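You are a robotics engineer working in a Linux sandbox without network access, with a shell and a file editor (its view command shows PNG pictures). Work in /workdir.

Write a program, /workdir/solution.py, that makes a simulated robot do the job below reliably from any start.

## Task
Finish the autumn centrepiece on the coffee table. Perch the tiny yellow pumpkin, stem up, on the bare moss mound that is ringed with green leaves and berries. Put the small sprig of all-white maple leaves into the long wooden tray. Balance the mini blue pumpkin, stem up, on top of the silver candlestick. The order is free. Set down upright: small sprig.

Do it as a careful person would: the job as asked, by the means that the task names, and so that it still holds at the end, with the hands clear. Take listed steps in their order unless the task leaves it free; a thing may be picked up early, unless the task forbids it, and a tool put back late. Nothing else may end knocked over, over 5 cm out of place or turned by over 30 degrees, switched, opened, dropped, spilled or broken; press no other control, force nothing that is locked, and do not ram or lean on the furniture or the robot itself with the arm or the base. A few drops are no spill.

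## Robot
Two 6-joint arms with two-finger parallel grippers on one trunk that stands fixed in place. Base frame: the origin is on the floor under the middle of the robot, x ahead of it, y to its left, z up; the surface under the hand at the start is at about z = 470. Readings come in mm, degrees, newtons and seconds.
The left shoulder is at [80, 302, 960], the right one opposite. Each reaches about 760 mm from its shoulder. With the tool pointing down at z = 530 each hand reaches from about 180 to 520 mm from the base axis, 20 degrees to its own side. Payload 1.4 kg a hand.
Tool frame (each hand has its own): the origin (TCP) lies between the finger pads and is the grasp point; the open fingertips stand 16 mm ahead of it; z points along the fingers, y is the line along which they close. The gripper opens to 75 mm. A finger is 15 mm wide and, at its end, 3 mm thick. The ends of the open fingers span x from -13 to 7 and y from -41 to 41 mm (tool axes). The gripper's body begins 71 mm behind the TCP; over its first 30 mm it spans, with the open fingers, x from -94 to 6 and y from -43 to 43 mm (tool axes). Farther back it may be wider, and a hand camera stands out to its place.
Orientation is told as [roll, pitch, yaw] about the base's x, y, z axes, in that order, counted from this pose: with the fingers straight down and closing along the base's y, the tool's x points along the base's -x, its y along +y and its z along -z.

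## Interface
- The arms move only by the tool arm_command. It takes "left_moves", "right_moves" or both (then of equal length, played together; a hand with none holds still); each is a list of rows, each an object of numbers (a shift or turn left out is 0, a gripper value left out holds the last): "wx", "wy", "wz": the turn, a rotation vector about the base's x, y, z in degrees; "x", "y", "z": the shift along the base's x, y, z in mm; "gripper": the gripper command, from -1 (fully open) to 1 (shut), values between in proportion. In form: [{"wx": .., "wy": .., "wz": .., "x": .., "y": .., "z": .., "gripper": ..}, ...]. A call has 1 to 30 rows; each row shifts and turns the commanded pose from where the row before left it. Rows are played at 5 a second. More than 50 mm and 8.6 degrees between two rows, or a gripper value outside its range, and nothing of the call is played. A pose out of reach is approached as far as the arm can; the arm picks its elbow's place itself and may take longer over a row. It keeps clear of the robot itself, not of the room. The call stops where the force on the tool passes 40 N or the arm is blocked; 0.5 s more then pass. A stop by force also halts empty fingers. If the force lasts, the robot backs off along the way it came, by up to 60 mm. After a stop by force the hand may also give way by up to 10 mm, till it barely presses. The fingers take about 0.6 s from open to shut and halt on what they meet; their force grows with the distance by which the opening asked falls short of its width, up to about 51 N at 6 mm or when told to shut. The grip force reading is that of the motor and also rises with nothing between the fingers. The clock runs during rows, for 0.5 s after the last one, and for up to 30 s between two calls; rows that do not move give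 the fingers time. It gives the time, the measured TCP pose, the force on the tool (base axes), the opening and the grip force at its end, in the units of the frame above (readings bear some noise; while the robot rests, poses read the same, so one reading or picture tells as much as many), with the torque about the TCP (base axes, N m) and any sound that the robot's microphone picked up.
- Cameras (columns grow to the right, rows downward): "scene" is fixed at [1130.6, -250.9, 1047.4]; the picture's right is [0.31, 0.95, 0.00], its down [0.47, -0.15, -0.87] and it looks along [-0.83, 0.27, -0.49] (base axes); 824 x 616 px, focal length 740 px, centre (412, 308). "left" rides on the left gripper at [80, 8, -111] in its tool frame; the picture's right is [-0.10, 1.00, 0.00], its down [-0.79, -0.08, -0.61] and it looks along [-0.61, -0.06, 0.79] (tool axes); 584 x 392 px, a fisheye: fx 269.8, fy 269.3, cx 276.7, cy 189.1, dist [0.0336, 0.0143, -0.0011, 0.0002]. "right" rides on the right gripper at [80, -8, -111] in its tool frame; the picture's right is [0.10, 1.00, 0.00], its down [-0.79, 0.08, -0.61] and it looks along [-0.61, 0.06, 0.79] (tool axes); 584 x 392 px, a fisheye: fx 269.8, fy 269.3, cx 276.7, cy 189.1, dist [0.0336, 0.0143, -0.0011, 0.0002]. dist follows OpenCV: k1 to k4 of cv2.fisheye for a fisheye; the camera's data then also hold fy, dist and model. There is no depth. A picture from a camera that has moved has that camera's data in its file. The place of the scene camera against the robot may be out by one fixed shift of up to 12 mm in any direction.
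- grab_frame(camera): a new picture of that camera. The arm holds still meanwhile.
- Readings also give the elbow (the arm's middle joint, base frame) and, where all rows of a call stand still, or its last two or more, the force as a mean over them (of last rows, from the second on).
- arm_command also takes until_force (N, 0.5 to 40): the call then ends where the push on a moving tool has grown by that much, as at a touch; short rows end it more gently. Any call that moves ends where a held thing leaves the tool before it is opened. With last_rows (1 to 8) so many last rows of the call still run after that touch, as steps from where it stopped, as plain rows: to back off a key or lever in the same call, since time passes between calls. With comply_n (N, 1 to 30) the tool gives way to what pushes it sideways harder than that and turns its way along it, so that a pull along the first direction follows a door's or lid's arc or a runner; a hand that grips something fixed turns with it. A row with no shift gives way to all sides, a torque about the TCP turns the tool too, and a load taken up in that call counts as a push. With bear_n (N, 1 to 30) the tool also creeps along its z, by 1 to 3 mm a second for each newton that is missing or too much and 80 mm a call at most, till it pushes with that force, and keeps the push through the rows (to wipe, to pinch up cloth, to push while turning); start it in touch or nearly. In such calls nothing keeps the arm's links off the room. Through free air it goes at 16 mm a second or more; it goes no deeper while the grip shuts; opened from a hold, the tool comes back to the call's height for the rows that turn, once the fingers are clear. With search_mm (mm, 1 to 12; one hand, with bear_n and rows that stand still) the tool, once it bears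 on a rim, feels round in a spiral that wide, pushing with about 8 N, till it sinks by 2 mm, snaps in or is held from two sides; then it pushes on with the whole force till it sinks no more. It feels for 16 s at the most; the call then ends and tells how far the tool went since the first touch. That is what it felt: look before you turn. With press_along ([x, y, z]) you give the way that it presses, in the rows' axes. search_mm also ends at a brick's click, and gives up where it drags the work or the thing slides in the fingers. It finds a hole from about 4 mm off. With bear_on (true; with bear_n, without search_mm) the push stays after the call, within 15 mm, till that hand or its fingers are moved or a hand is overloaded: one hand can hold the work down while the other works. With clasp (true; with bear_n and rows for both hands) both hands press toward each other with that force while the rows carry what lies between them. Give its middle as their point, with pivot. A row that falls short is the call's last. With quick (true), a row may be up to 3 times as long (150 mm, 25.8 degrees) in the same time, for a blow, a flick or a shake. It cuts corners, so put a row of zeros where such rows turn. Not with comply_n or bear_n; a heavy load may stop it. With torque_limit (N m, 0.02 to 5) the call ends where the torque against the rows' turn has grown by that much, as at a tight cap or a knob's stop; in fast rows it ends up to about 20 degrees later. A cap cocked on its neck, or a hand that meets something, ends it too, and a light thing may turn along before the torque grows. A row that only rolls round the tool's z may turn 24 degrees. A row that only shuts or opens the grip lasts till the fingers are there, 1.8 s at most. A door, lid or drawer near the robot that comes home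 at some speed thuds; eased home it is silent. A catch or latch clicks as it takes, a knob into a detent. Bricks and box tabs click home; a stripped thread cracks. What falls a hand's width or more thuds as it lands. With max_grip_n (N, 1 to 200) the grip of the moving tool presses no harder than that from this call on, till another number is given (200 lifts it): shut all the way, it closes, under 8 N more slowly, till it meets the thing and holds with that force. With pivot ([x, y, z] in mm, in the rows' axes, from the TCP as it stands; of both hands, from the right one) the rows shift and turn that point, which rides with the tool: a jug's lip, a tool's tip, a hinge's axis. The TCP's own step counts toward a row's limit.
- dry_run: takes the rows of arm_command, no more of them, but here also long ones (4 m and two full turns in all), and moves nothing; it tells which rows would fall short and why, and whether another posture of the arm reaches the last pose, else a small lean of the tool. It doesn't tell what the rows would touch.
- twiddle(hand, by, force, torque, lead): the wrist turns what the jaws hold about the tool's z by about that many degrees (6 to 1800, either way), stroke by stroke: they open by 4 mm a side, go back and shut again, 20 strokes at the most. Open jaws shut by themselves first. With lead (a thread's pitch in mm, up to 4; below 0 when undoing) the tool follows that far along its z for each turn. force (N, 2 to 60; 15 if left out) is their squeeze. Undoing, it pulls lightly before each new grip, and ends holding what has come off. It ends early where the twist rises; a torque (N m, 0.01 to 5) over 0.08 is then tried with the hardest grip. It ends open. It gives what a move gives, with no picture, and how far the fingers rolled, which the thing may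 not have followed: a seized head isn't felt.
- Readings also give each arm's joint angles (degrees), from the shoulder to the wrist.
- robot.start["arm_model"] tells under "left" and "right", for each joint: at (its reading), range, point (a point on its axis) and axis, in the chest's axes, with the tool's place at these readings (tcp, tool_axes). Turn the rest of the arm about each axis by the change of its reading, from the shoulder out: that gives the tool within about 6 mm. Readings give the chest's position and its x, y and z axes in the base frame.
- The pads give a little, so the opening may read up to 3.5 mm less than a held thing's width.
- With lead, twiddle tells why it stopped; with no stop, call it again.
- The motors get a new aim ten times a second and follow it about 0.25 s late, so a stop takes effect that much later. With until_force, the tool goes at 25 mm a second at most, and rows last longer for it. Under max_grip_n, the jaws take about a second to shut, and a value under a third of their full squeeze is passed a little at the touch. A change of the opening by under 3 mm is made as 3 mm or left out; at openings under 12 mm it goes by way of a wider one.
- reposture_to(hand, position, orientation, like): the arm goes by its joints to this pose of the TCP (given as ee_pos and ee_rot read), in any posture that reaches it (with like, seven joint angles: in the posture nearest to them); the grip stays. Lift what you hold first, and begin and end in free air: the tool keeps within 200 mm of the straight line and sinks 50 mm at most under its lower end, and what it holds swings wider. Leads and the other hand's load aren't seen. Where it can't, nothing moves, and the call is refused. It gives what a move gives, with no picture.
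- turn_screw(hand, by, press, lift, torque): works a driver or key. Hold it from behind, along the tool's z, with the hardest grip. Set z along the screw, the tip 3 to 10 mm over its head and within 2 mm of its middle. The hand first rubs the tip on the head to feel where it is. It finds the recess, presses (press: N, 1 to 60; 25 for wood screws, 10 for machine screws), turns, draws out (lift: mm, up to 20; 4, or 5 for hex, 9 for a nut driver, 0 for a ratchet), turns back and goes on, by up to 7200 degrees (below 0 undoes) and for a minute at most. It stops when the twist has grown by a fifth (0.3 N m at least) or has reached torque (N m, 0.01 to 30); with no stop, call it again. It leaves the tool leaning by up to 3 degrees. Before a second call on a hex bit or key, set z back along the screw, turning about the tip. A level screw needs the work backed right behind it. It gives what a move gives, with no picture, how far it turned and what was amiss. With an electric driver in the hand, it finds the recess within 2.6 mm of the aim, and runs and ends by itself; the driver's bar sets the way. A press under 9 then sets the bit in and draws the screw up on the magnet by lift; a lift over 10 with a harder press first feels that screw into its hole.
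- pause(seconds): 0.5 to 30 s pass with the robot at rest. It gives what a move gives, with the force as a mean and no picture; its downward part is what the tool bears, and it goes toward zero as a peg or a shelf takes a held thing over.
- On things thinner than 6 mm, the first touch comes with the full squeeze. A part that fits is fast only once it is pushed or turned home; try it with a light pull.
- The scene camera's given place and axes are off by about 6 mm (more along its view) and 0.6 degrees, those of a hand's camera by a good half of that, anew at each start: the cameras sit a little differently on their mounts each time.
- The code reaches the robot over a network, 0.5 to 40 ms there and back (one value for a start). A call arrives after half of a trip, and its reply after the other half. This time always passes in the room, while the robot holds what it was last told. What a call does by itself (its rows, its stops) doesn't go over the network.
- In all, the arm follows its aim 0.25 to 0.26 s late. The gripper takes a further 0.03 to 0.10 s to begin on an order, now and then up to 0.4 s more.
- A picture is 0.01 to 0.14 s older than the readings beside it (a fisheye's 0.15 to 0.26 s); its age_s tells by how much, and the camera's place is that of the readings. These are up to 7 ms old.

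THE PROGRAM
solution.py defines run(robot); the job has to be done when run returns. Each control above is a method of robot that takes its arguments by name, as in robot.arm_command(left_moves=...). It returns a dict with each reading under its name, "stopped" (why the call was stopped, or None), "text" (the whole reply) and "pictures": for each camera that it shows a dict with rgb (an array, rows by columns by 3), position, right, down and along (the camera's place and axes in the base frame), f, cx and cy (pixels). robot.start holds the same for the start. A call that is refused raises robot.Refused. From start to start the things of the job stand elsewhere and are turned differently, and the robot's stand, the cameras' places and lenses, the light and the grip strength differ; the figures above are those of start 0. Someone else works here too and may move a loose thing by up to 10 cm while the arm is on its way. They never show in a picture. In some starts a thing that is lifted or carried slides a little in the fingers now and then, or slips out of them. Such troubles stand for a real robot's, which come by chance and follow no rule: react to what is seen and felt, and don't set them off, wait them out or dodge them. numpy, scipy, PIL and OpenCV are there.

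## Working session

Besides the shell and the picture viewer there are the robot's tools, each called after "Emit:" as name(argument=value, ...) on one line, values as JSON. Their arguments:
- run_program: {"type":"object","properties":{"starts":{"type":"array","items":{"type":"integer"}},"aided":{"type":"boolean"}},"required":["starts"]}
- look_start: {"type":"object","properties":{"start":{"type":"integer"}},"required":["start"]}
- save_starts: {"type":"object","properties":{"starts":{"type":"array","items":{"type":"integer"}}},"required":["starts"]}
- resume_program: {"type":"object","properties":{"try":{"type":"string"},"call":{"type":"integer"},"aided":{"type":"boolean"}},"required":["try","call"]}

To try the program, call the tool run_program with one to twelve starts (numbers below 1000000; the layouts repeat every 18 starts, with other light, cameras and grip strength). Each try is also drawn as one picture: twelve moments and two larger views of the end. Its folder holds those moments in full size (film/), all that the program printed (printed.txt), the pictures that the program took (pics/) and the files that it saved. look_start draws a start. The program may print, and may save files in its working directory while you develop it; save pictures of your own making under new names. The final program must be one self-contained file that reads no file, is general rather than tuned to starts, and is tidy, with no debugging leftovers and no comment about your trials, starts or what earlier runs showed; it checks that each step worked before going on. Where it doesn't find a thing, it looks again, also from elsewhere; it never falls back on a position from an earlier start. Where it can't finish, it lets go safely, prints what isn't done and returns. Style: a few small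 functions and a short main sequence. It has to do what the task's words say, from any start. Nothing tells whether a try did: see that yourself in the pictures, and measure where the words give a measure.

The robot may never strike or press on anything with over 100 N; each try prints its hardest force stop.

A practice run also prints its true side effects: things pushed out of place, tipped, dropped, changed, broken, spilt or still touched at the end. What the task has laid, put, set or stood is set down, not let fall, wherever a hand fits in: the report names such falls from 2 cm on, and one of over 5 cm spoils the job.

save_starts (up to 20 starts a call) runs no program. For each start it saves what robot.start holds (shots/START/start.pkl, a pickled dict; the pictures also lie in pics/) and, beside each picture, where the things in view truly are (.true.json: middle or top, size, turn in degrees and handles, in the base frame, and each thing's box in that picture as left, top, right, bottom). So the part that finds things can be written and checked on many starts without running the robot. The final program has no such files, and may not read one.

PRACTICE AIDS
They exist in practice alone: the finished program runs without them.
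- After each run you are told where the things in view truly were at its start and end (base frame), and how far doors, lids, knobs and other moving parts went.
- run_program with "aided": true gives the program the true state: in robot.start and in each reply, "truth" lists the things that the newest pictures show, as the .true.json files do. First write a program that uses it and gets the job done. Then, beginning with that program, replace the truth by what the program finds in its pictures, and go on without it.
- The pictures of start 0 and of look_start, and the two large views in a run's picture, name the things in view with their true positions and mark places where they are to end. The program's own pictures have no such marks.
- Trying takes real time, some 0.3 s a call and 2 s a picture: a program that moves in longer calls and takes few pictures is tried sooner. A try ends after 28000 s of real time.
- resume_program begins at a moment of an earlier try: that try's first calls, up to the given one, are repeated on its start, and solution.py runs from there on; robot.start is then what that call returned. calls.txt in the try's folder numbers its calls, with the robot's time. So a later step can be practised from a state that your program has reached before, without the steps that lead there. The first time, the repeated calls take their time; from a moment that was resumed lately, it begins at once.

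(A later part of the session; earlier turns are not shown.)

```bash
cd /workdir; cat solution.py | sed -n 1,620p
```

```text
"""Finish the autumn centrepiece: white sprig into the tray, yellow pumpkin onto the
moss mound, blue pumpkin onto the candlestick.

The hand cameras are first calibrated on the fingers and the tray. Each thing is then
found by its colour, measured by its outline, carried on a route that is checked
against everything seen, and set down under the camera's eye.
Lengths are in mm, angles in degrees, poses are 4 x 4 matrices in the base frame.
"""
from collections import namedtuple
from itertools import product

import cv2
import numpy as np
from scipy.ndimage import map_coordinates
from scipy.spatial import cKDTree
from scipy.spatial.transform import Rotation


class Trouble(Exception):
    """A step did not work out."""


# ---------------------------------------------------------------- geometry

X, Y, Z = np.eye(3)
TOOL_DOWN = np.diag([-1.0, 1.0, -1.0, 1.0])


def unit(v):
    return v / (np.linalg.norm(v, axis=-1, keepdims=True) + 1e-9)


def frame(origin=(0, 0, 0), axes=np.eye(3)):
    pose = np.eye(4)
    pose[:3, :3], pose[:3, 3] = axes, origin
    return pose


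def turn(rotation_vector):
    return frame(axes=cv2.Rodrigues(np.radians(np.asarray(rotation_vector, float)))[0])


def carried(pose, points):
    return np.asarray(points) @ pose[:3, :3].T + pose[:3, 3]


def nudged(pose, change):
    """The pose shifted by change[:3] and turned about its origin by change[3:]."""
    return frame(pose[:3, 3] + change[:3], turn(change[3:])[:3, :3] @ pose[:3, :3])


def backed(pose, way):
    return pose @ frame(-way * Z)


def raised(pose, way):
    return frame(way * Z) @ pose


def upright(pose):
    return frame(pose[:3, 3]) @ turn(bearing(pose[:3, 0])[0] * Z)


def change_between(start, end):
    rotation = Rotation.from_matrix(end[:3, :3] @ start[:3, :3].T)
    return np.r_[end[:3, 3] - start[:3, 3], rotation.as_rotvec(degrees=True)]


def distance(start, end):
    return np.linalg.norm(end[:3, 3] - start[:3, 3])


def line(start, end, step):
    """Poses along the straight way from start to end, without the start."""
    change = change_between(start, end)
    count = int(max(distance(start, end) / step, np.linalg.norm(change[3:]) / 7)) + 1
    return [nudged(start, change * (k + 1) / count) for k in range(count)]


def leaning(yaw, tilt):
    """Tool axes that face the way of yaw, the fingers swung forward by tilt."""
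    return pointing(yaw, -tilt) @ TOOL_DOWN


def pointing(yaw, tilt):
    """Axes whose z is tilted from upright toward the way of yaw."""
    return turn(yaw * Z) @ turn(tilt * Y)


def bearing(way):
    """The yaw and tilt of a direction."""
    return np.degrees([np.arctan2(way[1], way[0]), np.arctan2(np.hypot(way[0], way[1]), way[2])])


def ring(radius, height, count=12):
    angle = np.arange(count) * 2 * np.pi / count
    return np.c_[radius * np.cos(angle), radius * np.sin(angle), np.full(count, height)]


def lathe(profile, count=12):
    return np.vstack([ring(radius, height, count) for radius, height in profile])


def lattice(*ranges):
    return np.stack(np.meshgrid(*ranges, indexing="ij"), -1).reshape(-1, len(ranges))


def silhouette(points, eye):
    """40 points on the outline of a convex body as seen from eye, the upper half first, and the way outward."""
    ahead = unit(points.mean(0) - eye)
    side = unit(np.cross(ahead, Z))
    outward = ring(1, 0, 40) @ np.array([side, np.cross(side, ahead), ahead])
    rays = (points - eye) / ((points - eye) @ ahead)[:, None]
    return points[np.argmax(rays @ outward.T, axis=0)], outward


# ---------------------------------------------------------------- arms

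UPPER_ARM, FOREARM, FOREARM_KINK, WRIST_LINK = 264.0, 252.2, 13.76, 74.0
WRIST_TO_TCP = np.array([44.0, 0.0, 166.3])
WRIST_SAG = 0.8
JOINT_PLAY = np.array([0.25, 0.75, 0.25, 0.25, 0.3, 0.3])
FULL_OPENING = 75.0


class Arm:
    """One arm. Its poses are true ones: the readings with the joint errors taken out."""

    def __init__(self, robot, side):
        self.robot, self.side, self.reading = robot, side, robot.start
        self.sign = 1 if side == "left" else -1
        self.base = np.array([60.0, 300.0 * self.sign, robot.start["chest position"][2]])
        self.joint_errors, self.lead = np.zeros(6), np.zeros(6)
        ahead = unit(np.array([-0.609, -0.060 * self.sign, 0.791]))
        right = unit(np.array([-0.097 * self.sign, 0.995, 0.0]))
        axes = np.array([right, np.cross(ahead, right), ahead]).T
        self.mount = frame([80.5, 7.8 * self.sign, -110.8], axes)
        self.mount_error = np.zeros(3)
        rgb = robot.start["pictures"][side]["rgb"].astype(np.float32)
        self.grey = (rgb[335:365, 230:340].mean((0, 1)) + rgb[300:320, 190:370].mean((0, 1))) / 2
        self.load, self.hold = None, None

    def angles(self, pose):
        """Joint angles for a tool pose; out of reach, the elbow is straight."""
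        cross = pose[:3, 3] - pose[:3, :3] @ WRIST_TO_TCP - self.base
        swing = np.degrees(np.arctan2(cross[1], cross[0]))
        tool = turn(-swing * Z)[:3, :3] @ pose[:3, :3]
        tilt = np.arctan2(tool[0, 2], -tool[2, 2])
        out = np.hypot(cross[0], cross[1]) - 20 - WRIST_LINK * np.sin(tilt)
        up = cross[2] + WRIST_LINK * np.cos(tilt)
        cosine = (out ** 2 + up ** 2 - UPPER_ARM ** 2 - FOREARM ** 2) / (2 * UPPER_ARM * FOREARM)
        elbow = np.arccos(np.clip(cosine, -1, 1))
        shoulder = np.arctan2(out, up) - np.arctan2(FOREARM * np.sin(elbow), UPPER_ARM + FOREARM * np.cos(elbow))
        front = np.array([np.cos(tilt), 0, np.sin(tilt)]) @ tool
        pitch = np.pi - tilt - shoulder - elbow - np.radians(FOREARM_KINK)
        side, roll = np.arcsin(tool[1, 2]), np.arctan2(front[1], -front[0])
        return np.r_[swing, np.degrees([shoulder, elbow, pitch, side, roll])]

    def linkage(self, angles):
        """Tool pose for joint angles, and a point on each joint's axis."""
        axes = [Z, Y, Y, Y, -X, Z]
        links = [20 * X, UPPER_ARM * Z, FOREARM * Z, WRIST_LINK * Z, 0 * Z, WRIST_TO_TCP]
        pose, points = frame(self.base), []
        for axis, angle, link in zip(axes, angles + [0, 0, 0, FOREARM_KINK, 0, 0], links):
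            points.append(pose[:3, 3])
            pose = pose @ turn(angle * axis) @ frame(link)
        return pose, np.array(points)

    def errors(self, angles):
        """By how much the true joint angles exceed the read ones."""
        return self.joint_errors + [0, 0, 0, WRIST_SAG * np.sin(np.radians(angles[1:4].sum() + FOREARM_KINK)), 0, 0]

    def corrected(self, pose):
        """The true pose for a read one."""
        angles = self.angles(pose)
        return self.linkage(angles + self.errors(angles))[0]

    @property
    def pose(self):
        axes = Rotation.from_euler("xyz", self.reading[self.side + "_ee_rot"], degrees=True).as_matrix()
        return self.corrected(frame(self.reading[self.side + "_ee_pos"], axes) @ TOOL_DOWN)

    @property
    def opening(self):
        return self.reading[self.side + "_width"]

    def command(self, rows, **options):
        for first in range(0, len(rows), 30):
            try:
                self.reading = self.robot.arm_command(**{self.side + "_moves": rows[first:first + 30]}, **options)
            except self.robot.Refused as refusal:
                raise Trouble(f"a move of the {self.side} arm was refused: {refusal}")
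            stopped = self.reading["stopped"] or ""
            if self.load and (self.opening < self.load.width / 2 or "left the tool" in stopped):
                thing, self.load = self.load, None
                raise Trouble(f"the {thing.name} slipped out of the fingers")
            if stopped:
                raise Trouble(f"the {self.side} arm was stopped: {stopped}")

    def follow(self, poses, tolerance=25):
        """Go through the poses and come to rest; tells by how much the hand's aim was shifted.

        Each joint's aim leads it by the play that friction gives it.
        """
        path = [self.angles(pose) for pose in [self.pose, *poses]]
        leads = [self.lead]
        for before, after in zip(path, path[1:]):
            leads.append(np.clip(leads[-1] + 4 * JOINT_PLAY * (after - before), -JOINT_PLAY, JOINT_PLAY))
        aims = [self.linkage(angles - self.errors(angles) + lead)[0] for angles, lead in zip(path, leads)]
        aims = aims[:1] + [pose for a, b in zip(aims, aims[1:]) for pose in line(a, b, 40)]
        self.command([dict(zip(("x", "y", "z", "wx", "wy", "wz"), change_between(a, b).tolist()))
                      for a, b in zip(aims, aims[1:])] + [{}])
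        self.lead = np.clip(path[-1] + leads[-1] - self.angles(self.pose), -JOINT_PLAY, JOINT_PLAY)
        if distance(self.pose, poses[-1]) > tolerance:
            raise Trouble(f"the {self.side} arm did not get where it was sent")
        return (aims[-1] - aims[0])[:3, 3]

    def move(self, target, step):
        self.follow(line(self.pose, target, step), tolerance=12)

    def edge_to(self, target):
        """Work off in small steps what a move has left."""
        for _ in range(5):
            if distance(self.pose, target) > 2:
                self.move(nudged(self.pose, change_between(self.pose, target) / 2), step=2)

    def touch_down(self, target):
        """Sink in small steps, keeping over the target, until the load stands and holds the hand up.

        The higher above the target, the clearer that has to be felt. Then stop pressing.
        """
        held_up = pressed = 0
        height = (self.pose - target)[2, 3]
        while held_up < np.clip(1.5 + height / 2, 2, 4.5) and pressed < 6 + max(height, 0):
            if height < -20:
                raise Trouble(f"the {self.load.name} met nothing to stand on")
            step = change_between(self.pose, target) * [0.4, 0.4, 0, 0.4, 0.4, 0.4] - [0, 0, 2, 0, 0, 0]
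            asked = -self.follow([nudged(self.pose, step)])[2]
            sunk = height - (self.pose - target)[2, 3]
            height -= sunk
            held_up, pressed = max(held_up + 1.8 - sunk, 0), max(pressed + asked - sunk, 0)
        self.command([{"z": max(held_up, pressed) + 2}])

    def grip(self, opening, force=20):
        self.command([{"gripper": 1 - 2 * opening / FULL_OPENING}, {}], max_grip_n=force)

    def look(self):
        return View(self, self.robot.grab_frame(camera=self.side)["pictures"][self.side])


# ---------------------------------------------------------------- pictures

# log(green / red), log(green / blue) and log(brightness), all against the gripper's grey
COLOURS = {
    "table": (-0.29, -0.03, -0.9), "sheen": (-0.16, -0.03, -0.2), "wood": (-0.10, 0.16, 0.3),
    "cone": (-0.26, 0.21, -0.35), "moss": (0.01, 0.30, 0.1), "pale": (-0.035, 0.04, 0.4),
    "green": (0.12, 0.14, 1.0), "blue": (0.42, -0.17, 0.2), "yellow": (-0.10, 0.54, 0.85),
}
TABLE_COLOURS = ["table", "sheen"]
FINGER = np.array([[5, 0, 16], [-4, 0, 16], [7, 2, 13], [7, 0, -65], [7, 27, -65], [-60, 0, -65], [-60, 25, -65]])
PALM = lattice([-94, 8], np.linspace(-65, 65, 5), [-125, -62])


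def sample(image, pixels):
    return map_coordinates(image, [pixels[..., 1], pixels[..., 0]], order=1, mode="nearest")


class View:
    """A picture of a hand camera: where it was taken, its colours and what the hand hides."""

    def __init__(self, arm, picture):
        self.arm, self.lens = arm, picture
        axes = np.array([picture["right"], picture["down"], picture["along"]]).T
        self.read_pose = frame(picture["position"], axes) @ np.linalg.inv(arm.mount)
        self.settle()
        self.develop()
        self.free = np.zeros(self.rgb.shape[:2], np.uint8)
        cv2.circle(self.free, (round(picture["cx"]), round(picture["cy"])), 290, 1, -1)
        self.free[:3], self.free[:, :3] = 0, 0
        finger = FINGER + Y * arm.opening / 2
        for part in (PALM, finger, finger * [1, -1, 1]):
            self.hide(carried(self.hand, part))

    def develop(self):
        """Balance the picture by the camera's grey, and map how likely each pixel is to be of each named colour."""
        rgb, level = self.lens["rgb"] / self.arm.grey, self.arm.grey.mean()
        self.rgb = cv2.GaussianBlur(rgb, (0, 0), 0.8)
        red, green, blue = cv2.split(np.log(cv2.GaussianBlur(rgb, (0, 0), 1.5) * level + 6))
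        shade = np.dstack([green - red, green - blue, green - np.log(level + 6)])
        misfit = np.array([np.square((shade - c) / [0.05, 0.05, 0.6]).sum(2) for c in COLOURS.values()], np.float32)
        likeness = np.exp((misfit.min(0) - misfit) / 2)
        self.colours = dict(zip(COLOURS, likeness / likeness.sum(0)))

    def hide(self, points):
        """Leave out the part of the picture that a convex body covers."""
        outline = cv2.convexHull(np.int32(self.project(points)))
        cv2.fillConvexPoly(self.free, outline, 0)
        cv2.polylines(self.free, [outline], True, 0, 7)

    def settle(self):
        """Work out where hand and camera were, by the arm's present calibration."""
        self.hand = self.arm.corrected(self.read_pose)
        self.camera = self.hand @ frame(self.arm.mount_error) @ self.arm.mount

    def project(self, points):
        camera, lens = self.camera, self.lens
        ray = (points - camera[:3, 3]) @ camera[:3, :3]
        off_axis = np.hypot(ray[..., 0], ray[..., 1]) + 1e-9
        angle = np.arctan2(off_axis, ray[..., 2])
        scale = angle * np.polyval([*lens["dist"][::-1], 1], angle ** 2) / off_axis
        return ray[..., :2] * scale[..., None] * [lens["f"], lens["fy"]] + [lens["cx"], lens["cy"]]

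    def value(self, image, pixels):
        column, row = np.moveaxis(np.clip(pixels + 0.5, 0, np.array(image.shape[1::-1]) - 1).astype(int), -1, 0)
        return image[row, column]


def colour_share(views, colours, points):
    """How much of the given colours the views show at each group of points (groups, points, 3)."""
    shown, seen = 0.0, 0.0
    for view in views:
        pixels = view.project(points)
        free = view.value(view.free, pixels)
        shown += (view.value(sum(view.colours[c] for c in colours), pixels) * free).mean(-1)
        seen += free.mean(-1)
    return shown / (seen + 0.1)


def edge_shifts(image, pixels, normals, reach):
    """How far along its normal each pixel has an edge, and how strong that is.

    A one-channel image has to fall outward there; in a colour image any step counts.
    """
    steps = np.arange(-reach - 1.5, reach + 1.6, 0.5)
    spots = pixels[:, None] + steps[:, None] * normals[:, None]
    sideways = (normals[:, ::-1] * [1.5, -1.5])[:, None]
    profiles = np.array([sum(sample(channel, spots + k * sideways) for k in (-1, 0, 1)) / 3
                         for channel in cv2.split(image)])
    drops = profiles[..., :-6] - profiles[..., 6:]
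    strength = drops[0] if len(drops) == 1 else np.linalg.norm(drops, axis=0)
    shifts = steps[3:-3]
    best = np.argmax(strength * np.exp(-0.5 * (shifts / (1.2 * reach)) ** 2), axis=1)
    return shifts[best], np.maximum(strength[np.arange(len(best)), best], 0)


def fit(outlines, start, spread, reaches, guess=None):
    """Adjust parameters until a model's outlines lie on the edges in the pictures.

    outlines(x) lists (image, mask, pixels, normals). Returns the parameters and the share
    of the visible outline that found its edge.
    """
    start, spread = np.asarray(start, float), np.asarray(spread, float)
    x = start if guess is None else guess
    for reach in reaches:
        parts = outlines(x)
        pixels, normals = (np.vstack([part[k] for part in parts]) for k in (2, 3))
        seen = np.concatenate([sample(mask, p) for _, mask, p, _ in parts]) > 0
        shifts, strength = np.hstack([edge_shifts(image, p, n, reach) for image, _, p, n in parts])
        if seen.sum() < 8:
            return start, 0.0
        trust = seen * np.minimum(strength / (np.median(strength[seen]) + 1e-6), 1)
        slopes = np.array([((np.vstack([part[2] for part in outlines(x + step)]) - pixels) * normals).sum(1) / 0.05
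                           for step in np.diag(spread * 0.05)]).T
        step = np.zeros(len(x))
        for _ in range(8):
            weighted = slopes.T * trust / (1 + ((shifts - slopes @ step) / (0.25 * reach)) ** 2)
            step = np.linalg.solve(weighted @ slopes + np.eye(len(x)), weighted @ shifts + (start - x) / spread)
        x = x + step * spread
    return x, np.mean(abs(shifts - slopes @ step)[seen] < 1.5)


def traced(view, image, points, outward, mask=None):
    """One entry for fit: an outline in space as it lies in a view."""
    pixels = view.project(points)
    ahead = unit(points - view.camera[:3, 3])
    along = view.project(points + np.cross(ahead, outward)) - pixels
    return image, view.free if mask is None else mask, pixels, unit(along[:, ::-1] * [1, -1])


def traced_edge(view, image, start, end, outward, count, mask=None):
    """The same for a straight edge; outward tells roughly which side is outside."""
    points = np.linspace(start, end, 2 * count + 1)[1::2]
    across = unit(np.cross(points - view.camera[:3, 3], end - start))
    return traced(view, image, points, across * np.sign(across @ outward)[:, None], mask)


# ---------------------------------------------------------------- things

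TABLE_HEIGHT = 470.0


def veins(leaves, shares):
    """Points part of the way from each leaf's foot, which is given first, to its tips."""
    feet, tips = leaves[:, :1], leaves[:, 1:]
    return np.vstack([(feet + share * (tips - feet)).reshape(-1, 3) for share in shares])


def stances_at(spots, attitude=np.eye(4)):
    """Poses on the spots, turned every way."""
    return [frame(spot) @ turn(yaw * Z) @ attitude for spot in spots for yaw in range(0, 360, 10)]


class Thing:
    """Something round, made of convex bodies that are given as (radius, height) profiles.

    It is searched for by its colours and measured by its outline, in a picture that is
    tinted to bring it out. Its pose has its origin in the middle of its foot.
    """

    def __init__(self, name, colours, tint, profiles, bulk=()):
        self.name, self.colours, self.tint = name, colours, tint
        self.pose, self.found = np.eye(4), False
        self.bodies = [lathe(profile, 60) for profile in profiles]
        self.cloud = lathe([point for profile in (*profiles, bulk) for point in profile], 20)
        self.height = np.vstack(self.bodies)[:, 2].max()
        self.inside, self.outside = (np.vstack([body.mean(0) + scale * (body - body.mean(0))[::len(body) // 30 + 1]
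                                                for body in self.bodies]) for scale in (0.8, 1.5))

    @property
    def place(self):
        return self.pose[:3, 3]

    @property
    def top(self):
        return self.place + self.height * Z

    def perches(self):
        """How a load may stand on it."""
        return stances_at([self.top])

    def tinted(self, view):
        return view.rgb if self.tint is None else view.rgb @ np.float32(self.tint)

    def outlines(self, view, image, pose):
        return [traced(view, image, *silhouette(carried(pose, body), view.camera[:3, 3])) for body in self.bodies]

    def all_outlines(self, views, images, pose):
        return [part for view, image in zip(views, images) for part in self.outlines(view, image, pose)]

    def in_sight(self, view):
        """Whether the view leaves enough of its outline free to measure it."""
        return sum(sample(mask, pixels).sum() for _, mask, pixels, _ in self.outlines(view, None, self.pose)) >= 10

    def search(self, views, places, doubts=0):
        """Take the one of the places where the views show its colours best, if any does."""
        inside, outside = (points @ self.pose[:3, :3].T for points in (self.inside, self.outside))
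        score = colour_share(views, self.colours, places[:, None] + inside) - doubts
        places, score = places[score > 0.2], score[score > 0.2]
        score -= 0.7 * colour_share(views, self.colours, places[:, None] + outside)
        if score.max(initial=0) < 0.2:
            return False
        self.pose = frame(places[score.argmax()], self.pose[:3, :3])
        return True

    def measure(self, views, spread):
        """Shift it along its axes until its outline fits the views; tells how much of the outline does."""
        images = [self.tinted(view) for view in views]
        shift, match = fit(lambda x: self.all_outlines(views, images, self.pose @ frame(x)),
                           np.zeros(3), spread, (10, 7, 5, 3, 3))
        self.pose = self.pose @ frame(shift)
        return match

    def find(self, views, places):
        """Look for it on all the places; where it was before counts a little more."""
        before = self.pose = upright(self.pose)
        doubts = np.minimum(np.linalg.norm(places - self.place, axis=1) / 1500, 0.1) * self.place.any()
        self.found = self.search(views, places, doubts) and self.measure(views, [8, 8, 2]) > 0.25
        if not self.found:
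            self.pose = before
        return self.found

    def track(self, views, reach=(40, 40, 0), spread=(4, 4, 3)):
        """Bring its place up to date from close views; in the newest it should be about the same."""
        before, shifts = self.pose, lattice(*(np.arange(-way, way + 1, 2) for way in reach))
        if self.search(views[-1:], carried(before, shifts), np.linalg.norm(shifts, axis=1) / 100):
            fits = []
            for self.pose in (self.pose, before):
                self.measure(views, spread)
                fits.append((self.measure(views[-1:], np.divide(spread, 8)), self.pose))
            match, self.pose = max(fits, key=lambda entry: entry[0])
            if match > 0.3 and distance(before, self.pose) < 25:
                return
        self.pose = before
        raise Trouble(f"the {self.name} is not where it should be")


class Cargo(Thing):
    """A thing to be carried. Its grips are hand poses in its own frame, each with a drawback."""

    def __init__(self, middle, *description):
        super().__init__(*description)
        self.middle, self.attempts, self.tried = middle * Z, 0, []
        self.lifted = self.placed = self.tipped = False
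        self.rest_pose = self.pose

    def turned(self, axes):
        """Its pose if it were turned about the middle of its body to have these axes."""
        return frame(carried(self.pose, self.middle)) @ axes @ frame(-self.middle)

    def stances(self):
        """The poses that it may be said to have now."""
        return stances_at([self.place]) if self.round else [self.pose]

    def grips(self):
        """When it lies tipped over, it is held round its middle, the fingers closing across its axis."""
        if not self.tipped:
            return self.upright_grips
        yaw, middle = bearing(self.pose[:3, 2])[0], frame(carried(self.pose, self.middle))
        axes = ([leaning(yaw, tilt) for tilt in (-44, -37, -30, -20, 0, 15, 30)]
                + [leaning(yaw + 180, tilt) for tilt in (0, 20, 30, 37, 44, 51)])
        return [(np.linalg.inv(self.pose) @ middle @ hand @ frame([2, 0, -6]), 0) for hand in axes]

    def seated(self, grip):
        """What becomes of a grip when the fingers shut."""
        return grip

    def attitude(self, righting=False):
        """Its pose over a spot: as it was found, or turned up so far that it will settle on its foot."""
        if not self.tipped:
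            return np.eye(4)
        axes = self.rest_pose[:3, :3]
        angle = righting * np.clip(bearing(axes[:, 2])[1] - 28, 55, 87)
        pose = turn(angle * unit(np.cross(axes[:, 2], Z))) @ frame(axes=axes)
        return raised(pose, -carried(pose, self.cloud)[:, 2].min())


class Pumpkin(Cargo):
    """It is held round its middle, with the fingertips reaching past that by bite."""

    FAINT_STEM = 0.2
    force, overhang = 18, np.empty((0, 3))

    def __init__(self, name, colour, tint, radius, height, bite, release):
        angle = np.radians(np.arange(-85, 86, 10))
        profile = np.c_[radius * np.cos(angle) ** 0.75, height / 2 * (1 + np.sign(angle) * abs(np.sin(angle)) ** 0.75)]
        super().__init__(height / 2, name, [colour], tint, [profile], [(4, height + 10)])
        self.width, self.opening, self.release = 2 * radius, 2 * radius + 14, release
        self.upright_grips = [(frame(self.middle) @ leaning(0, tilt) @ frame([2, 0, bite - 16]), (tilt - 12) ** 2 / 150)
                              for tilt in (-12, 0, 12, 20, 27, 33, 38, 43, 47, 51)]

    @property
    def round(self):
        return not self.tipped

    def stem_contrast(self, views, pose):
        """How much the stem stands out from the skin round it, in the views that look onto its top."""
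        stem, skin = carried(pose, ring(1.5, self.height - 2)), carried(pose, ring(13, self.height - 4))
        contrasts = []
        for view in views:
            facing = unit(view.camera[:3, 3] - stem[0]) @ pose[:3, 2] > 0.4
            if facing and colour_share([view], self.colours, skin) > 0.55:
                at_stem, at_skin = (sample(self.tinted(view), view.project(points)) for points in (stem, skin))
                contrasts.append(1 - at_stem.min() / np.median(at_skin))
        return np.median(contrasts) if contrasts else self.FAINT_STEM

    def lying_pose(self, views):
        """Its outline tells the line of its axis; the stem, or else its weight, tells which end is the top."""
        images, fits = [self.tinted(view) for view in views], []
        for yaw in range(0, 180, 45):
            def posed(change):
                return frame(change[:3]) @ self.turned(turn(change[3:]) @ pointing(yaw, 90))

            change, match = fit(lambda x: self.all_outlines(views, images, posed(x)),
                                np.zeros(6), [6, 6, 6, 50, 50, 50], (7, 5, 5, 3, 3, 3))
            fits.append((match, posed(change)))
        self.pose = max(fits, key=lambda entry: entry[0])[1]
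        ends = [self.turned(pointing(*bearing(sign * self.pose[:3, 2]))) for sign in (1, -1)]
        return max(ends, key=lambda pose: self.stem_contrast(views, pose) - pose[2, 2]
                   + colour_share(views, ["cone", "wood"], carried(pose, ring(1.5, self.height + 5))))

    def find(self, views, places):
        if super().find(views, places):
            self.tipped = self.stem_contrast(views, self.pose) < self.FAINT_STEM
            if self.tipped:
                self.pose = self.rest_pose = self.lying_pose(views)
        return self.found


class Sprig(Cargo):
    """A moss dome with three stiff leaves. It is held by the tallest leaf."""

    release, round = 14, False
    # the foot of each leaf's blade and its three main tips
    LEAVES = np.array([[(-30.5, -3.5, 77), (-33.5, 8.5, 124), (-64.5, -10.5, 91), (0.5, 2.5, 92)],
                       [(6.5, -2, 67), (14.5, 11.5, 109), (35.5, -15.5, 84), (-21.5, 13.5, 82)],
                       [(38.5, 6.5, 52), (46.5, 21.5, 78), (58.5, -1.5, 64), (17.5, 20.5, 59)]])
    PINCH, PINCH_NORMAL = np.array([-40.5, -1, 97]), unit(np.array([-0.195, 0.937, -0.29]))
    # tilt and spin in which it comes to rest if it falls over: on its leaves' faces or on their edges
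    RESTS = [*product((90, 105), (75, 90, 105, 255, 270, 285)), (65, 0), (65, 180)]

    def __init__(self):
        super().__init__(22, "white sprig", ["moss"], (-0.6, 1.6, -1.0),
                         [[(23.5, 5), (23.5, 20), (20.5, 33), (13, 44), (3, 49)]], [(35, 3)])
        self.bodies.append(lathe([(34, 1), (34, 4)], 60))
        self.cloud = np.vstack([self.cloud, veins(self.LEAVES, np.linspace(0, 1, 5))])
        self.upright_grips = [(self.pinch(angle, side, skew), (angle - 20) ** 2 / 300 + 2.5 * skew)
                              for skew, angle, side in product((0, 12, 21), (-15, 0, 15, 30, 45, 60), (1, -1))]

    def pinch(self, angle, side, skew):
        """A grip on the leaf, swung by angle in the leaf's plane and by skew out of it."""
        level = unit(np.cross(self.PINCH_NORMAL, Z))
        ahead = carried(turn(-angle * self.PINCH_NORMAL), np.cross(self.PINCH_NORMAL, level))
        across = side * self.PINCH_NORMAL
        axes = np.array([np.cross(across, ahead), across, ahead]).T
        return frame(self.PINCH) @ turn(skew * level) @ frame(axes=axes) @ frame([3, 0, -2])

    def seated(self, grip):
        """The fingers turn and shift the leaf until it lies flat between them."""
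        if self.tipped:
            return grip
        across = grip[:3, 1] * np.sign(grip[:3, 1] @ self.PINCH_NORMAL)
        shift = (self.PINCH - grip[:3, 3]) @ across * across
        return nudged(grip, np.r_[shift, np.degrees(np.cross(across, self.PINCH_NORMAL))])

    def track(self, views):
        """When it lies, the hand sees it from one end, which tells little about the way along its axis."""
        super().track(views, spread=(4, 4, 0.1 if self.tipped else 3))

    def leaves_seen(self, views, poses):
        """How well each pose puts its leaves where the views are pale, with nothing pale just beyond their tips."""
```

```bash
cd /workdir; cat solution.py | sed -n 620,1201p
```

```text
        """How well each pose puts its leaves where the views are pale, with nothing pale just beyond their tips."""
        on_leaves, beyond = (colour_share(views, ["pale"], np.array([carried(pose, points) for pose in poses]))
                             for points in (veins(self.LEAVES, (0.25, 0.5, 0.7, 0.85)), veins(self.LEAVES, (1.3, 1.5))))
        return on_leaves - 0.6 * beyond

    def find(self, views, places):
        """The dome tells where it is. Unless it was set down just there, the leaves tell how it stands or lies."""
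        before = self.pose
        if not super().find(views, places) or (self.placed and not self.tipped and distance(before, self.pose) < 18):
            return self.found
        standing = [self.pose @ turn(yaw * Z) for yaw in range(0, 360, 2)]
        lying = [self.turned(pointing(yaw, tilt) @ turn(spin * Z))
                 for yaw, (tilt, spin) in product(range(0, 360, 6), self.RESTS)]
        score, lying_score = self.leaves_seen(views, standing), self.leaves_seen(views, lying)
        self.tipped = self.lifted and lying_score.max() > score.max() + 0.07
        self.found = self.tipped or score.max() > 0.18
        if self.tipped:
            self.pose = self.rest_pose = lying[lying_score.argmax()]
            self.measure(views, [6, 6, 6])
            self.width, self.opening, self.force, self.overhang = 47, 63, 18, np.empty((0, 3))
        else:
            self.pose = standing[np.convolve(np.tile(score, 3), np.hanning(9), "same")[180:360].argmax()]
            self.width, self.opening, self.force, self.overhang = 1.5, 44, 45, self.cloud
        return self.found


class Mound(Thing):
    """A flat top of moss in a ring of leaves and berries; its y points to the tray's near end."""

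    LEAVES = np.array([[(9, -33, 77), (64, -18, 80), (33, -77, 120), (-19, -68, 98)],
                       [(9, -33, 77), (40, -10, 68), (-16, -36, 74), (-21, -52, 83)],
                       [(22, 25, 70), (40, 14, 85), (48, 47, 115), (16, 70, 90)],
                       [(-5, 50, 55), (-20, 75, 80), (-5, 92, 80), (10, 75, 85)],
                       [(-26, -14, 55), (-45, 10, 52), (-60, -28, 68), (-25, -45, 52)]])

    def __init__(self):
        super().__init__("moss mound", ["moss"], (-0.3, 1.6, -1.3), [[(27.3, 65)]], [(35, 10), (35, 35)])
        self.cloud = np.vstack([self.cloud, veins(self.LEAVES, np.linspace(0, 1, 7))])

    def perches(self):
        """Only so do the fingers come down in the gaps between its leaves."""
        return [self.pose @ frame(self.height * Z) @ turn(yaw * Z) for yaw in np.r_[-60:-9:10, 120:171:10]]

    def outlines(self, view, image, pose):
        """Its far edge and its flanks: the near edge has moss behind it."""
        points, outward = silhouette(carried(pose, self.bodies[0]), view.camera[:3, 3])
        return [traced(view, image, points[np.r_[-2:23]], outward[np.r_[-2:23]])]


class Tray:
    """The long wooden tray; its pose has its origin under its middle."""

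    HALF, RIM, FLOOR = np.array([105.0, 350.0, 0.0]), 42.0, 8.0
    FLOOR_COLOUR = np.array([1.52, 1.40, 1.18])
    name, pose = "wooden tray", None

    def tinted(self, view):
        return view.rgb @ np.float32([-0.3, 1.6, -1.0])

    def outlines(self, view, image, pose):
        """The foot of the walls that face the camera and the top of the others."""
        eye = carried(np.linalg.inv(pose), view.camera[:3, 3])
        parts = []
        for out, along, count in [(X, Y, 36), (-X, Y, 36), (Y, X, 12), (-Y, X, 12)]:
            facing = (eye - out * self.HALF) @ out > 0
            middle = out * self.HALF + (0 if facing else self.RIM) * Z
            ends = carried(pose, [middle - along * self.HALF, middle + along * self.HALF])
            parts.append(traced_edge(view, image, *ends, pose[:3, :3] @ (out + (-Z if facing else Z)), count))
        return parts

    def border(self, margin, height, step):
        x, y, _ = self.HALF + margin
        return np.vstack([lattice([-x, x], np.arange(-y, y + 1, step), [height]),
                          lattice(np.arange(-x, x + 1, step), [-y, y], [height])])

    def search(self, views):
        """Look for an oblong that hides the table's colour."""
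        places = lattice(np.arange(350, 800, 12), np.arange(-400, 400, 12), [TABLE_HEIGHT])
        best = 0.25
        for yaw in range(-20, 21, 5):
            inner, outer = (colour_share(views, TABLE_COLOURS,
                                         places[:, None] + carried(turn(yaw * Z), self.border(margin, 25, 80)))
                            for margin in (-22, 28))
            if max(outer - inner) > best:
                best, self.pose = max(outer - inner), frame(places[np.argmax(outer - inner)]) @ turn(yaw * Z)
        return self.pose is not None

    def depth(self, points):
        """How far inside its outline points lie, seen from above."""
        return (self.HALF - abs(carried(np.linalg.inv(self.pose), points)))[..., :2].min(-1)

    def floor(self, step, margin=30):
        x, y, _ = self.HALF - margin
        return carried(self.pose, lattice(np.arange(-x, x + 1, step), np.arange(-y, y + 1, step), [self.FLOOR]))

    def map(self, views):
        """Points on its walls and in its contents, which are taken to be about as tall as wide."""
        spots = self.floor(7, 14) + 22 * Z
        filled = colour_share(views, ["pale", "green", "moss", "cone"], spots[:, None]) > 0.6
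        tops = np.minimum(cKDTree(spots[~filled]).query(spots)[0] * 3.2, 118)
        layers = [spots[filled & (tops >= rise)] + rise * Z for rise in range(-14, 119, 12)]
        return np.vstack([*layers, carried(self.pose, self.border(-4, self.RIM, 8))])


# ---------------------------------------------------------------- calibration

# the outline of an open finger as its camera sees it: start, end and the way outward
FINGER_EDGES = [((-3.9, 37.5, 16), (-18.9, 37.5, 0), -Y), ((-18.9, 37.5, 0), (-34.1, 37.5, -25), -Y),
                ((7, 38.9, 13), (7, 44.8, -16), Y), ((7, 44.8, -16), (7, 57.3, -45), Y),
                ((5.1, 37.7, 16), (5.1, 38.7, 16), X + Z)]


def calibrate_mount(arm, views):
    """Find how the camera sits on the hand from the open fingers: they are grey in every view."""
    stack = np.array([view.rgb for view in views])
    fingers = -np.minimum(abs(np.diff(stack, axis=3)).sum(3).mean(0) + 0.5 * stack[..., 1].std(0), 0.45)
    view, everywhere = views[0], np.ones(fingers.shape)

    def outlines(shift):
        arm.mount_error = shift
        view.settle()
        return [traced_edge(view, fingers, *carried(view.hand, np.array([start, end]) * mirror),
                            view.hand[:3, :3] @ (mirror * out), 10, everywhere)
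                for start, end, out in FINGER_EDGES for mirror in (np.ones(3), np.array([1, -1, 1]))]

    outlines(fit(outlines, np.zeros(3), [2, 2, 2.5], (16, 12, 8, 5, 3, 3))[0])


def calibrate_colours(arm, views, tray):
    """Shift the camera's grey toward what the tray's floor tells: the table may lie in another light than the hand."""
    floors = [(view, view.project(tray.floor(8))) for view in views]
    shown = np.vstack([view.value(view.rgb, pixels)[view.value(view.free, pixels) > 0] for view, pixels in floors])
    if len(shown) > 200:
        arm.grey *= (np.median(shown, axis=0) / tray.FLOOR_COLOUR) ** 0.6
        for view in views:
            view.develop()


def calibrate_joints(arms, views, marks, tinted, reaches):
    """Fit the arms' joint errors and the places of the marks, which stand on the table, to all views."""
    usual = [frame([350, 200 * arm.sign, 800]) @ TOOL_DOWN for arm in arms]
    images = [[tinted(mark, view) for mark in marks] for view in views]
    poses = [mark.pose @ frame((TABLE_HEIGHT - mark.pose[2, 3]) * Z) for mark in marks]

    def outlines(x):
        for arm, pose, error in zip(arms, usual, x[:12].reshape(2, 6)):
            arm.joint_errors = arm.angles(nudged(pose, error)) - arm.angles(pose)
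        for mark, pose, shift in zip(marks, poses, x[14:].reshape(-1, 2)):
            mark.pose = frame([*shift, x[12]]) @ pose @ turn(x[13] * Z)
        for view in views:
            view.settle()
        return [part for view, row in zip(views, images) for mark, image in zip(marks, row)
                for part in mark.outlines(view, image, mark.pose)]

    spread = 2 * [1.5, 1.5, 1.5, 2.5, 2.5, 2.5] + [0.5, 5] + [50, 50] * len(marks)
    guess = np.zeros(len(spread))
    guess[:12] = np.ravel([change_between(pose, arm.linkage(arm.angles(pose) + arm.joint_errors)[0])
                           for arm, pose in zip(arms, usual)])
    x, match = fit(outlines, 0 * guess, spread, reaches, guess)
    outlines(x)
    return match


# ---------------------------------------------------------------- routes

JOINT_RANGES = np.array([[-140, 140], [-80, 114], [20, 155], [-84, 84], [-84, 84], [-114, 114]])
CROSSBAR_MIDDLE, CROSSBAR_HALF, COLUMN_RADIUS = np.array([20, 0, 826]), np.array([140, 420, 31]), 85

# balls (x, y, z, radius) that fill a finger, from its pad on, and the rest of the hand
FINGER_BALLS = np.array([[x, radius, z, radius] for z, back, radius in [(13, -10, 3), (0, -16, 4), (-16, -26, 6),
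                                                                        (-34, -38, 9), (-54, -48, 13)]
                         for x in np.linspace(7 - radius, back, 3)])
BODY_BALLS = np.array([[x, y, -90, 21] for x in (-12, -44, -76) for y in (-50, -17, 17, 50)]
                      + [[80, 0, -111, 22], [45, 0, -125, 22], [-44, 0, -130, 48], [-44, 0, -170, 50]])


def ease(arm, pose):
    """The arm's least margin to its joint limits (degrees) and to the robot's trunk (mm)."""
    angles = arm.angles(pose)
    margin = min((angles - JOINT_RANGES[:, 0]).min(), (JOINT_RANGES[:, 1] - angles).min())
    if margin < 0:
        return margin
    joints = arm.linkage(angles)[1]
    parts = np.vstack([joints[2:4].mean(0), joints[3:5], carried(pose, [[80, 0, -111], [-44, 0, -90], [0, 0, 0]])])
    to_crossbar = np.linalg.norm(np.maximum(abs(parts - CROSSBAR_MIDDLE) - CROSSBAR_HALF, 0), axis=1)
    to_column = np.hypot(parts[:, 0], parts[:, 1]) - COLUMN_RADIUS
    return min(margin, (np.minimum(to_crossbar, to_column) - [50, 70, 65, 40, 80, 50]).min())


def balls_for(opening, load=np.empty((0, 3))):
    """Balls that fill the hand and its load, in the tool frame."""
    finger = FINGER_BALLS + [0, opening / 2, 0, 0]
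    return np.vstack([finger, finger * [1, -1, 1, 1], BODY_BALLS, np.c_[load, np.zeros(len(load))]])


def hand_balls(arm):
    return balls_for(arm.opening, carried(arm.hold, arm.load.cloud)) if arm.load else balls_for(arm.opening)


def gaps(obstacles, pose, balls):
    """The room round each ball. The table is flat and well known, so it may be passed closer."""
    centres = carried(pose, balls[:, :3])
    above_table = centres[:, 2] - balls[:, 3] - TABLE_HEIGHT
    return np.minimum(obstacles.query(centres, distance_upper_bound=100)[0] - balls[:, 3], 3 * above_table + 12)


def swing(arm, start, end):
    """Poses on the way from start to end if the joints turn evenly."""
    first, last = arm.angles(start), arm.angles(end)
    count = int(np.max(abs(last - first) / [3, 3, 4, 5, 5, 5])) + 2
    return [arm.linkage(angles)[0] for angles in np.linspace(first, last, count)[1:]]


def way_up(arm, pose, height):
    """Poses from a pose up to a height, stepping forward where the robot's crossbar is in the way."""
    way, least = [pose], min(ease(arm, pose), 0) - 3
    while way[-1][2, 3] < height - 1 and way[-1][0, 3] < pose[0, 3] + 100:
        higher = raised(way[-1], min(height - way[-1][2, 3], 20))
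        way.append(higher if ease(arm, higher) > least else frame(15 * X) @ way[-1])
    return way


def travel(arm, goal, obstacles):
    """Go up, across and down to the goal: with a load as low as leaves room, without one high."""
    start, balls, best, least = arm.pose, hand_balls(arm), None, 20
    ends = [(end[:2, 3], gaps(obstacles, end, balls).min()) for end in (start, goal)]
    for height in TABLE_HEIGHT + (np.r_[0:330:25] if arm.load else np.r_[200:330:25, 175:0:-25]):
        up, down = way_up(arm, start, height), way_up(arm, goal, height)[::-1]
        route = up + up[-1:] + swing(arm, up[-1], down[0]) + down
        lack = max(min(35, *(room - 3 + 0.3 * np.linalg.norm(pose[:2, 3] - end) for end, room in ends))
                   - gaps(obstacles, pose, balls).min() for pose in route)
        if lack < least and min(ease(arm, pose) for pose in route) > min(ease(arm, start), 0) - 5:
            best, least = route, lack - 2
        if least < 0:
            break
    if not best:
        raise Trouble(f"there is no free way for the {arm.side} arm")
    arm.follow(best)


# ---------------------------------------------------------------- the scene

# x, y, z, yaw and tilt of the left hand; the right one mirrors them
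LOOKOUTS = [(330, 430, 750, 15, -6), (320, 200, 740, -10, -6), (360, -10, 730, -35, 12),
            (470, 130, 700, -25, 32), (430, 230, 700, 30, 25), (450, 380, 700, -35, 20)]
LOOKOUT_CHANGES = [(0, 0, 0, 0, 0), (20, -40, 0, 15, 0), (10, 40, 0, -15, 5)]
PARKING = (290, 480, 800, 20, 0)


def table_edge(views):
    """The x at which the table's colour begins."""
    ways, across = np.arange(100, 450, 5), np.arange(-300, 301, 10)
    rows = lattice(ways, across, [TABLE_HEIGHT]).reshape(len(ways), len(across), 3)
    return ways[np.argmax(colour_share(views, TABLE_COLOURS, rows) > 0.5)]


class Scene:
    """The two arms and what they know of the table."""

    def __init__(self, robot):
        self.arms = [Arm(robot, side) for side in ("left", "right")]
        self.tray, self.sprig = Tray(), Sprig()
        self.yellow = Pumpkin("yellow pumpkin", "yellow", (0.3, 1.0, -1.3), 25.4, 39, 8, 10)
        self.blue = Pumpkin("blue pumpkin", "blue", (-1.5, 0.5, 1.0), 29.0, 45, 12, 14)
        self.candlestick = Thing("candlestick", ["pale"], None, [[(43.7, 0), (43.7, 3)], [(20.8, 140)]],
                                 [(28, 14)] + [(15, height) for height in range(24, 140, 9)])
        self.mound = Mound()
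        self.loose = [self.sprig, self.yellow, self.blue, self.candlestick]
        self.jobs = [(self.sprig, None), (self.yellow, self.mound), (self.blue, self.candlestick)]
        self.fixed, self.mapped, self.edge, self.rounds = np.zeros((1, 3)), False, None, 0

    def obstacles(self, *but):
        but += tuple(arm.load for arm in self.arms)
        return cKDTree(np.vstack([self.fixed] + [carried(thing.pose, thing.cloud)
                                                 for thing in (*self.loose, self.mound) if thing not in but]))

    def go(self, arm, x, y, z, yaw, tilt):
        """Bring the hand to a lookout, or as far above it as leaves good room."""
        goal, obstacles = frame([x, y * arm.sign, z]) @ leaning(yaw * arm.sign, tilt), self.obstacles()
        while gaps(obstacles, goal, hand_balls(arm)).min() < 45:
            goal = raised(goal, 10)
        travel(arm, goal, obstacles)

    def make_way(self, arm):
        """Park the other arm."""
        for other in self.arms:
            if other is not arm and distance(other.pose, frame(np.multiply(PARKING[:3], [1, other.sign, 1]))) > 40:
                self.go(other, *PARKING)

    def tour(self, arm):
        """Views of the table from all lookouts of one arm; each round takes them from a little elsewhere."""
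        self.make_way(arm)
        views = []
        for lookout in LOOKOUTS:
            self.go(arm, *np.add(lookout, LOOKOUT_CHANGES[self.rounds % len(LOOKOUT_CHANGES)]))
            views.append(arm.look())
            if arm.load:
                views[-1].hide(carried(views[-1].hand @ arm.hold, arm.load.cloud))
        return views

    def places(self):
        """Where a loose thing could be: on the table, on the tray's floor or on its support."""
        table = lattice(np.arange(self.edge + 12, 820, 8), np.arange(-680, 680, 8), [TABLE_HEIGHT])
        floor = self.tray.floor(8)
        floor = floor[self.obstacles(*self.loose).query(floor + 22 * Z)[0] > 15]
        tops = [support.top + lattice([-8, 0, 8], [-8, 0, 8], [0]) for support in (self.mound, self.candlestick)]
        return np.vstack([table[self.tray.depth(table) < -15], floor, *tops])

    def table_spots(self, thing):
        """Free spots on the table between its near edge and the tray."""
        table = lattice(np.arange(max(self.edge + 55, 270), 480, 10), np.arange(-200, 201, 10), [TABLE_HEIGHT])
        return roomiest(table[self.tray.depth(table) < 0], self.obstacles(thing), 45, 8)

    def tray_spots(self, thing):
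        return roomiest(self.tray.floor(5), self.obstacles(thing), 42, 6)

    def held(self, thing):
        return any(arm.load is thing for arm in self.arms)

    def in_place(self, thing, support):
        """Set down there by the hand, and still seen there upright."""
        if not (thing.placed and thing.found) or thing.tipped:
            return False
        if support:
            return np.linalg.norm(thing.place - support.top) < 22
        return self.tray.depth(thing.place) > 25 and thing.place[2] < TABLE_HEIGHT + 25

    def open_jobs(self):
        """First that of a thing in a hand, last those that have often gone wrong."""
        return sorted((job for job in self.jobs if not self.in_place(*job)),
                      key=lambda job: (not self.held(job[0]), job[0].attempts // 3))

    def look_round(self):
        """Look at the table with both hands and find the things anew."""
        views = [view for arm in self.arms[::-1] for view in self.tour(arm)]
        self.rounds += 1
        self.understand(views)

    def understand(self, views):
        if not self.mapped:
            self.calibrate(views)
            self.map_tray(views)
            self.mapped = True
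        for thing, support in self.jobs:
            if not self.held(thing):
                thing.find(views, self.places())
            if support and not self.in_place(thing, support):
                support.find(views, self.tray.floor(6) if support is self.mound else self.places())

    def calibrate(self, views):
        own_views = {arm: [view for view in views if view.arm is arm] for arm in self.arms}
        for arm in self.arms:
            calibrate_mount(arm, own_views[arm])
        for view in views:
            view.settle()
        if not self.tray.search(views):
            raise Trouble("the tray was not found")
        calibrate_joints(self.arms, views, [self.tray], lambda _, view: cv2.GaussianBlur(
            1 - sum(view.colours[colour] for colour in TABLE_COLOURS), (0, 0), 3), (30, 24, 16, 10, 8))
        for arm in self.arms:
            calibrate_colours(arm, own_views[arm], self.tray)
        for reaches in [(16, 16, 12, 10, 7), (10, 7, 5, 3)]:
            self.edge = table_edge(views)
            marks = [self.tray] + [thing for thing in self.loose[1:] if thing.find(views, self.places())]
            match = calibrate_joints(self.arms, views, marks, lambda mark, view: mark.tinted(view), reaches)
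        if match < 0.5:
            raise Trouble("the hands' pictures do not agree")

    def map_tray(self, views):
        if not self.mound.find(views, self.tray.floor(6)):
            raise Trouble("the moss mound was not found")
        outward = unit((self.mound.place - self.tray.pose[:3, 3]) * [1, 1, 0])
        self.mound.pose = frame(self.mound.place, np.array([np.cross(outward, Z), outward, Z]).T)
        contents = self.tray.map(views)
        round_mound = contents - self.mound.place
        self.fixed = contents[(np.hypot(*round_mound.T[:2]) > 95) | (round_mound[:, 2] < 45)]


# ---------------------------------------------------------------- planning

STANDOFF, LIFT = 70, 55

# an arm, its grip on a thing, and the stances in which it has to hold the thing, from first to last
Way = namedtuple("Way", "cost arm grip stances")


def effort(arm, pose, obstacles, balls):
    """How awkward it is to come to a pose and leave it; infinite if the arm can't."""
    angles = arm.angles(pose)
    if (angles < JOINT_RANGES[:, 0]).any() or (angles > JOINT_RANGES[:, 1]).any():
        return np.inf
    poses = [pose, backed(pose, STANDOFF / 2), backed(pose, STANDOFF), raised(pose, LIFT)]
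    margin = min(ease(arm, pose) for pose in poses)
    room = min(gaps(obstacles, pose, balls).min() for pose in poses)
    if margin < 1 or room < -6:
        return np.inf
    return max(15 - margin, 0) ** 2 / 15 + (max(22 - room, 0) / 9) ** 3 + np.square(angles[4:] / [15, 28]).sum()


def efforts(way, thing, stances, obstacles, shut):
    """The cost of a way if it goes on to each of the stances, to take the thing or with the fingers shut on it."""
    grip, balls = thing.seated(way.grip) if shut else way.grip, balls_for(thing.opening)
    return way.cost + np.array([effort(way.arm, stance @ grip, obstacles, balls) for stance in stances])


def crowding(thing, stances, obstacles):
    """A cost for each of the stances, by how near the thing's overhang comes to anything on its way down."""
    swept = np.vstack([thing.overhang + height * Z for height in np.linspace(0, LIFT, 4)])
    room = np.array([obstacles.query(carried(stance, swept))[0].min(initial=32) for stance in stances])
    return ((32 - room) / 9) ** 3


def extended(ways, thing, stances, obstacles, shut=True, surcharge=0):
    """Those of the ways that can go on to one of the stances, each with its handiest one added."""
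    surcharge = surcharge + shut * crowding(thing, stances, obstacles)
    priced = [(way, efforts(way, thing, stances, obstacles, shut) + surcharge) for way in ways]
    return [way._replace(cost=costs.min(), stances=[*way.stances, stances[costs.argmin()]])
            for way, costs in priced if np.isfinite(costs).any()]


def roomiest(spots, obstacles, room, count):
    """Up to count of the spots that have the room round them, the freest first and well apart."""
    low = obstacles.data[obstacles.data[:, 2] < TABLE_HEIGHT + 80]
    free = cKDTree(low[:, :2]).query(spots[:, :2])[0]
    chosen = []
    for spot, gap in sorted(zip(spots, free), key=lambda entry: -entry[1]):
        if gap > room and len(chosen) < count and all(np.linalg.norm(spot - other) > 45 for other in chosen):
            chosen.append(spot)
    return chosen


def plan(scene, thing, goals):
    """The best way to take the thing, unless it is held, and to bring it to one of the goals.

    Where no arm reaches both well, the way ends on a spot of the table from which another one leads on.
    """
    obstacles = scene.obstacles(thing)
    holds = [Way(drawback + 5 * thing.tried.count((arm, grip.tolist())), arm, grip, [])
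             for arm in scene.arms for grip, drawback in thing.grips()]
    takes = ([Way(0, arm, np.linalg.inv(arm.hold), []) for arm in scene.arms if arm.load is thing]
             or extended(holds, thing, thing.stances(), obstacles, shut=False))
    ways = extended(takes, thing, goals, obstacles)
    if not any(way.cost < 40 for way in ways):
        deliveries = extended(holds, thing, goals, obstacles)
        for spot in scene.table_spots(thing) if takes and deliveries else []:
            stops = stances_at([spot], thing.attitude())
            onward = np.min([efforts(way, thing, stops, obstacles, shut=False) for way in deliveries], axis=0)
            ways += extended(takes, thing, stops, obstacles, surcharge=20 + (min(onward) if thing.round else onward))
    if not ways:
        raise Trouble(f"no arm can bring the {thing.name} to its place")
    return min(ways, key=lambda way: way.cost)


# ---------------------------------------------------------------- the job

ROUNDS = 10


def look_at_load(arm):
    """See how a pumpkin sits in the hand now; gives the view with the load left out."""
    thing, view = arm.load, arm.look()
    thing.pose = view.hand @ arm.hold
    if isinstance(thing, Pumpkin):
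        thing.track([view], reach=(0, 4, 16), spread=(0.02, 2, 3))
    arm.hold = np.linalg.inv(view.hand) @ thing.pose
    view.hide(carried(thing.pose, thing.cloud))
    return view


def pick_up(scene, thing, way):
    arm, grip, thing.pose = way.arm, way.grip, way.stances[0]
    thing.tried.append((arm, grip.tolist()))
    scene.make_way(arm)
    travel(arm, backed(thing.pose @ grip, STANDOFF), scene.obstacles())
    arm.grip(thing.opening)
    views = []
    for gap in (STANDOFF * 0.7, STANDOFF * 0.3, 0):
        views.append(arm.look())
        thing.track(views)
        arm.move(backed(thing.pose @ grip, gap), step=8)
    thing.track(views + [arm.look()])
    arm.edge_to(thing.pose @ grip)
    grip = thing.seated(np.linalg.inv(thing.pose) @ arm.pose)
    arm.grip(0, thing.force)
    if not 0.55 * thing.width < arm.opening < thing.width + 8:
        raise Trouble(f"the fingers missed the {thing.name}")
    arm.load, arm.hold = thing, np.linalg.inv(grip)
    thing.lifted, thing.placed = True, False
    arm.follow(line(arm.pose, raised(arm.pose, 25), step=8), tolerance=40)
    look_at_load(arm)


def set_down(scene, arm, stance, support=None):
    thing = arm.load

    def target(height):
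        foot = support.top if support else stance[:3, 3]
        return frame(foot + height * Z, stance[:3, :3]) @ np.linalg.inv(arm.hold)

    scene.make_way(arm)
    travel(arm, target(LIFT), scene.obstacles())
    views = []
    for height in (40, 25, 11):
        views.append(look_at_load(arm))
        if support and support.in_sight(views[-1]):
            support.track(views)
        arm.move(target(height), step=5)
    look_at_load(arm)
    arm.touch_down(target(0))
    thing.pose, thing.placed, arm.load = upright(arm.pose @ arm.hold), True, None
    arm.grip(arm.opening + thing.release)
    arm.move(backed(arm.pose, STANDOFF), step=7)
    arm.grip(thing.opening)


def put_aside(scene, thing):
    """Set a held thing down on any free spot of the table."""
    way = plan(scene, thing, stances_at(scene.table_spots(thing), thing.attitude()))
    set_down(scene, way.arm, way.stances[-1])


def bring(scene, thing, support):
    """Take the thing onto its support, or without one into the tray. If it lies tipped over, stand it up first."""
    thing.attempts += 1
    if scene.held(thing) and thing.attempts % 3 == 0:
        put_aside(scene, thing)
        raise Trouble(f"the {thing.name} has to be taken anew")
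    for _ in range(4):
        for needed in (thing, support or thing):
            if not needed.found:
                raise Trouble(f"the {needed.name} was not found")
        if thing.tipped:
            goals = stances_at(scene.table_spots(thing), thing.attitude(righting=True))
        else:
            goals = support.perches() if support else stances_at(scene.tray_spots(thing))
        if not scene.held(thing):
            pick_up(scene, thing, plan(scene, thing, goals))
        way = plan(scene, thing, goals)
        arrives = not thing.tipped and any(way.stances[-1] is goal for goal in goals)
        set_down(scene, way.arm, way.stances[-1], support if arrives else None)
        if thing.tipped:
            raise Trouble(f"the {thing.name} had fallen over and has to be looked at again")
        thing.track([way.arm.look()])
        if scene.in_place(thing, support):
            return
    raise Trouble(f"the {thing.name} does not stay in its place")


def back_off(arm):
    """Open an empty hand and lift the hand clear of everything."""
    if not arm.load and arm.opening < 15:
        arm.grip(15)
    arm.follow(way_up(arm, arm.pose, TABLE_HEIGHT + 260))


def attempt(step, *arguments):
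    """Tells whether the step worked."""
    try:
        step(*arguments)
    except Trouble as trouble:
        print(f"Trouble: {trouble}.")
        return False
    return True


def run(robot):
    scene = Scene(robot)
    for _ in range(ROUNDS):
        if attempt(scene.look_round):
            if not scene.open_jobs():
                break
            for thing, support in scene.open_jobs():
                if not attempt(bring, scene, thing, support):
                    break
        for arm in scene.arms:
            attempt(back_off, arm)
    for arm in scene.arms:
        if arm.load:
            attempt(put_aside, scene, arm.load)
        attempt(scene.go, arm, *PARKING)
    for thing, support in scene.open_jobs():
        print(f"Not done: the {thing.name} is not {f'on the {support.name}' if support else 'in the tray'}.")
```

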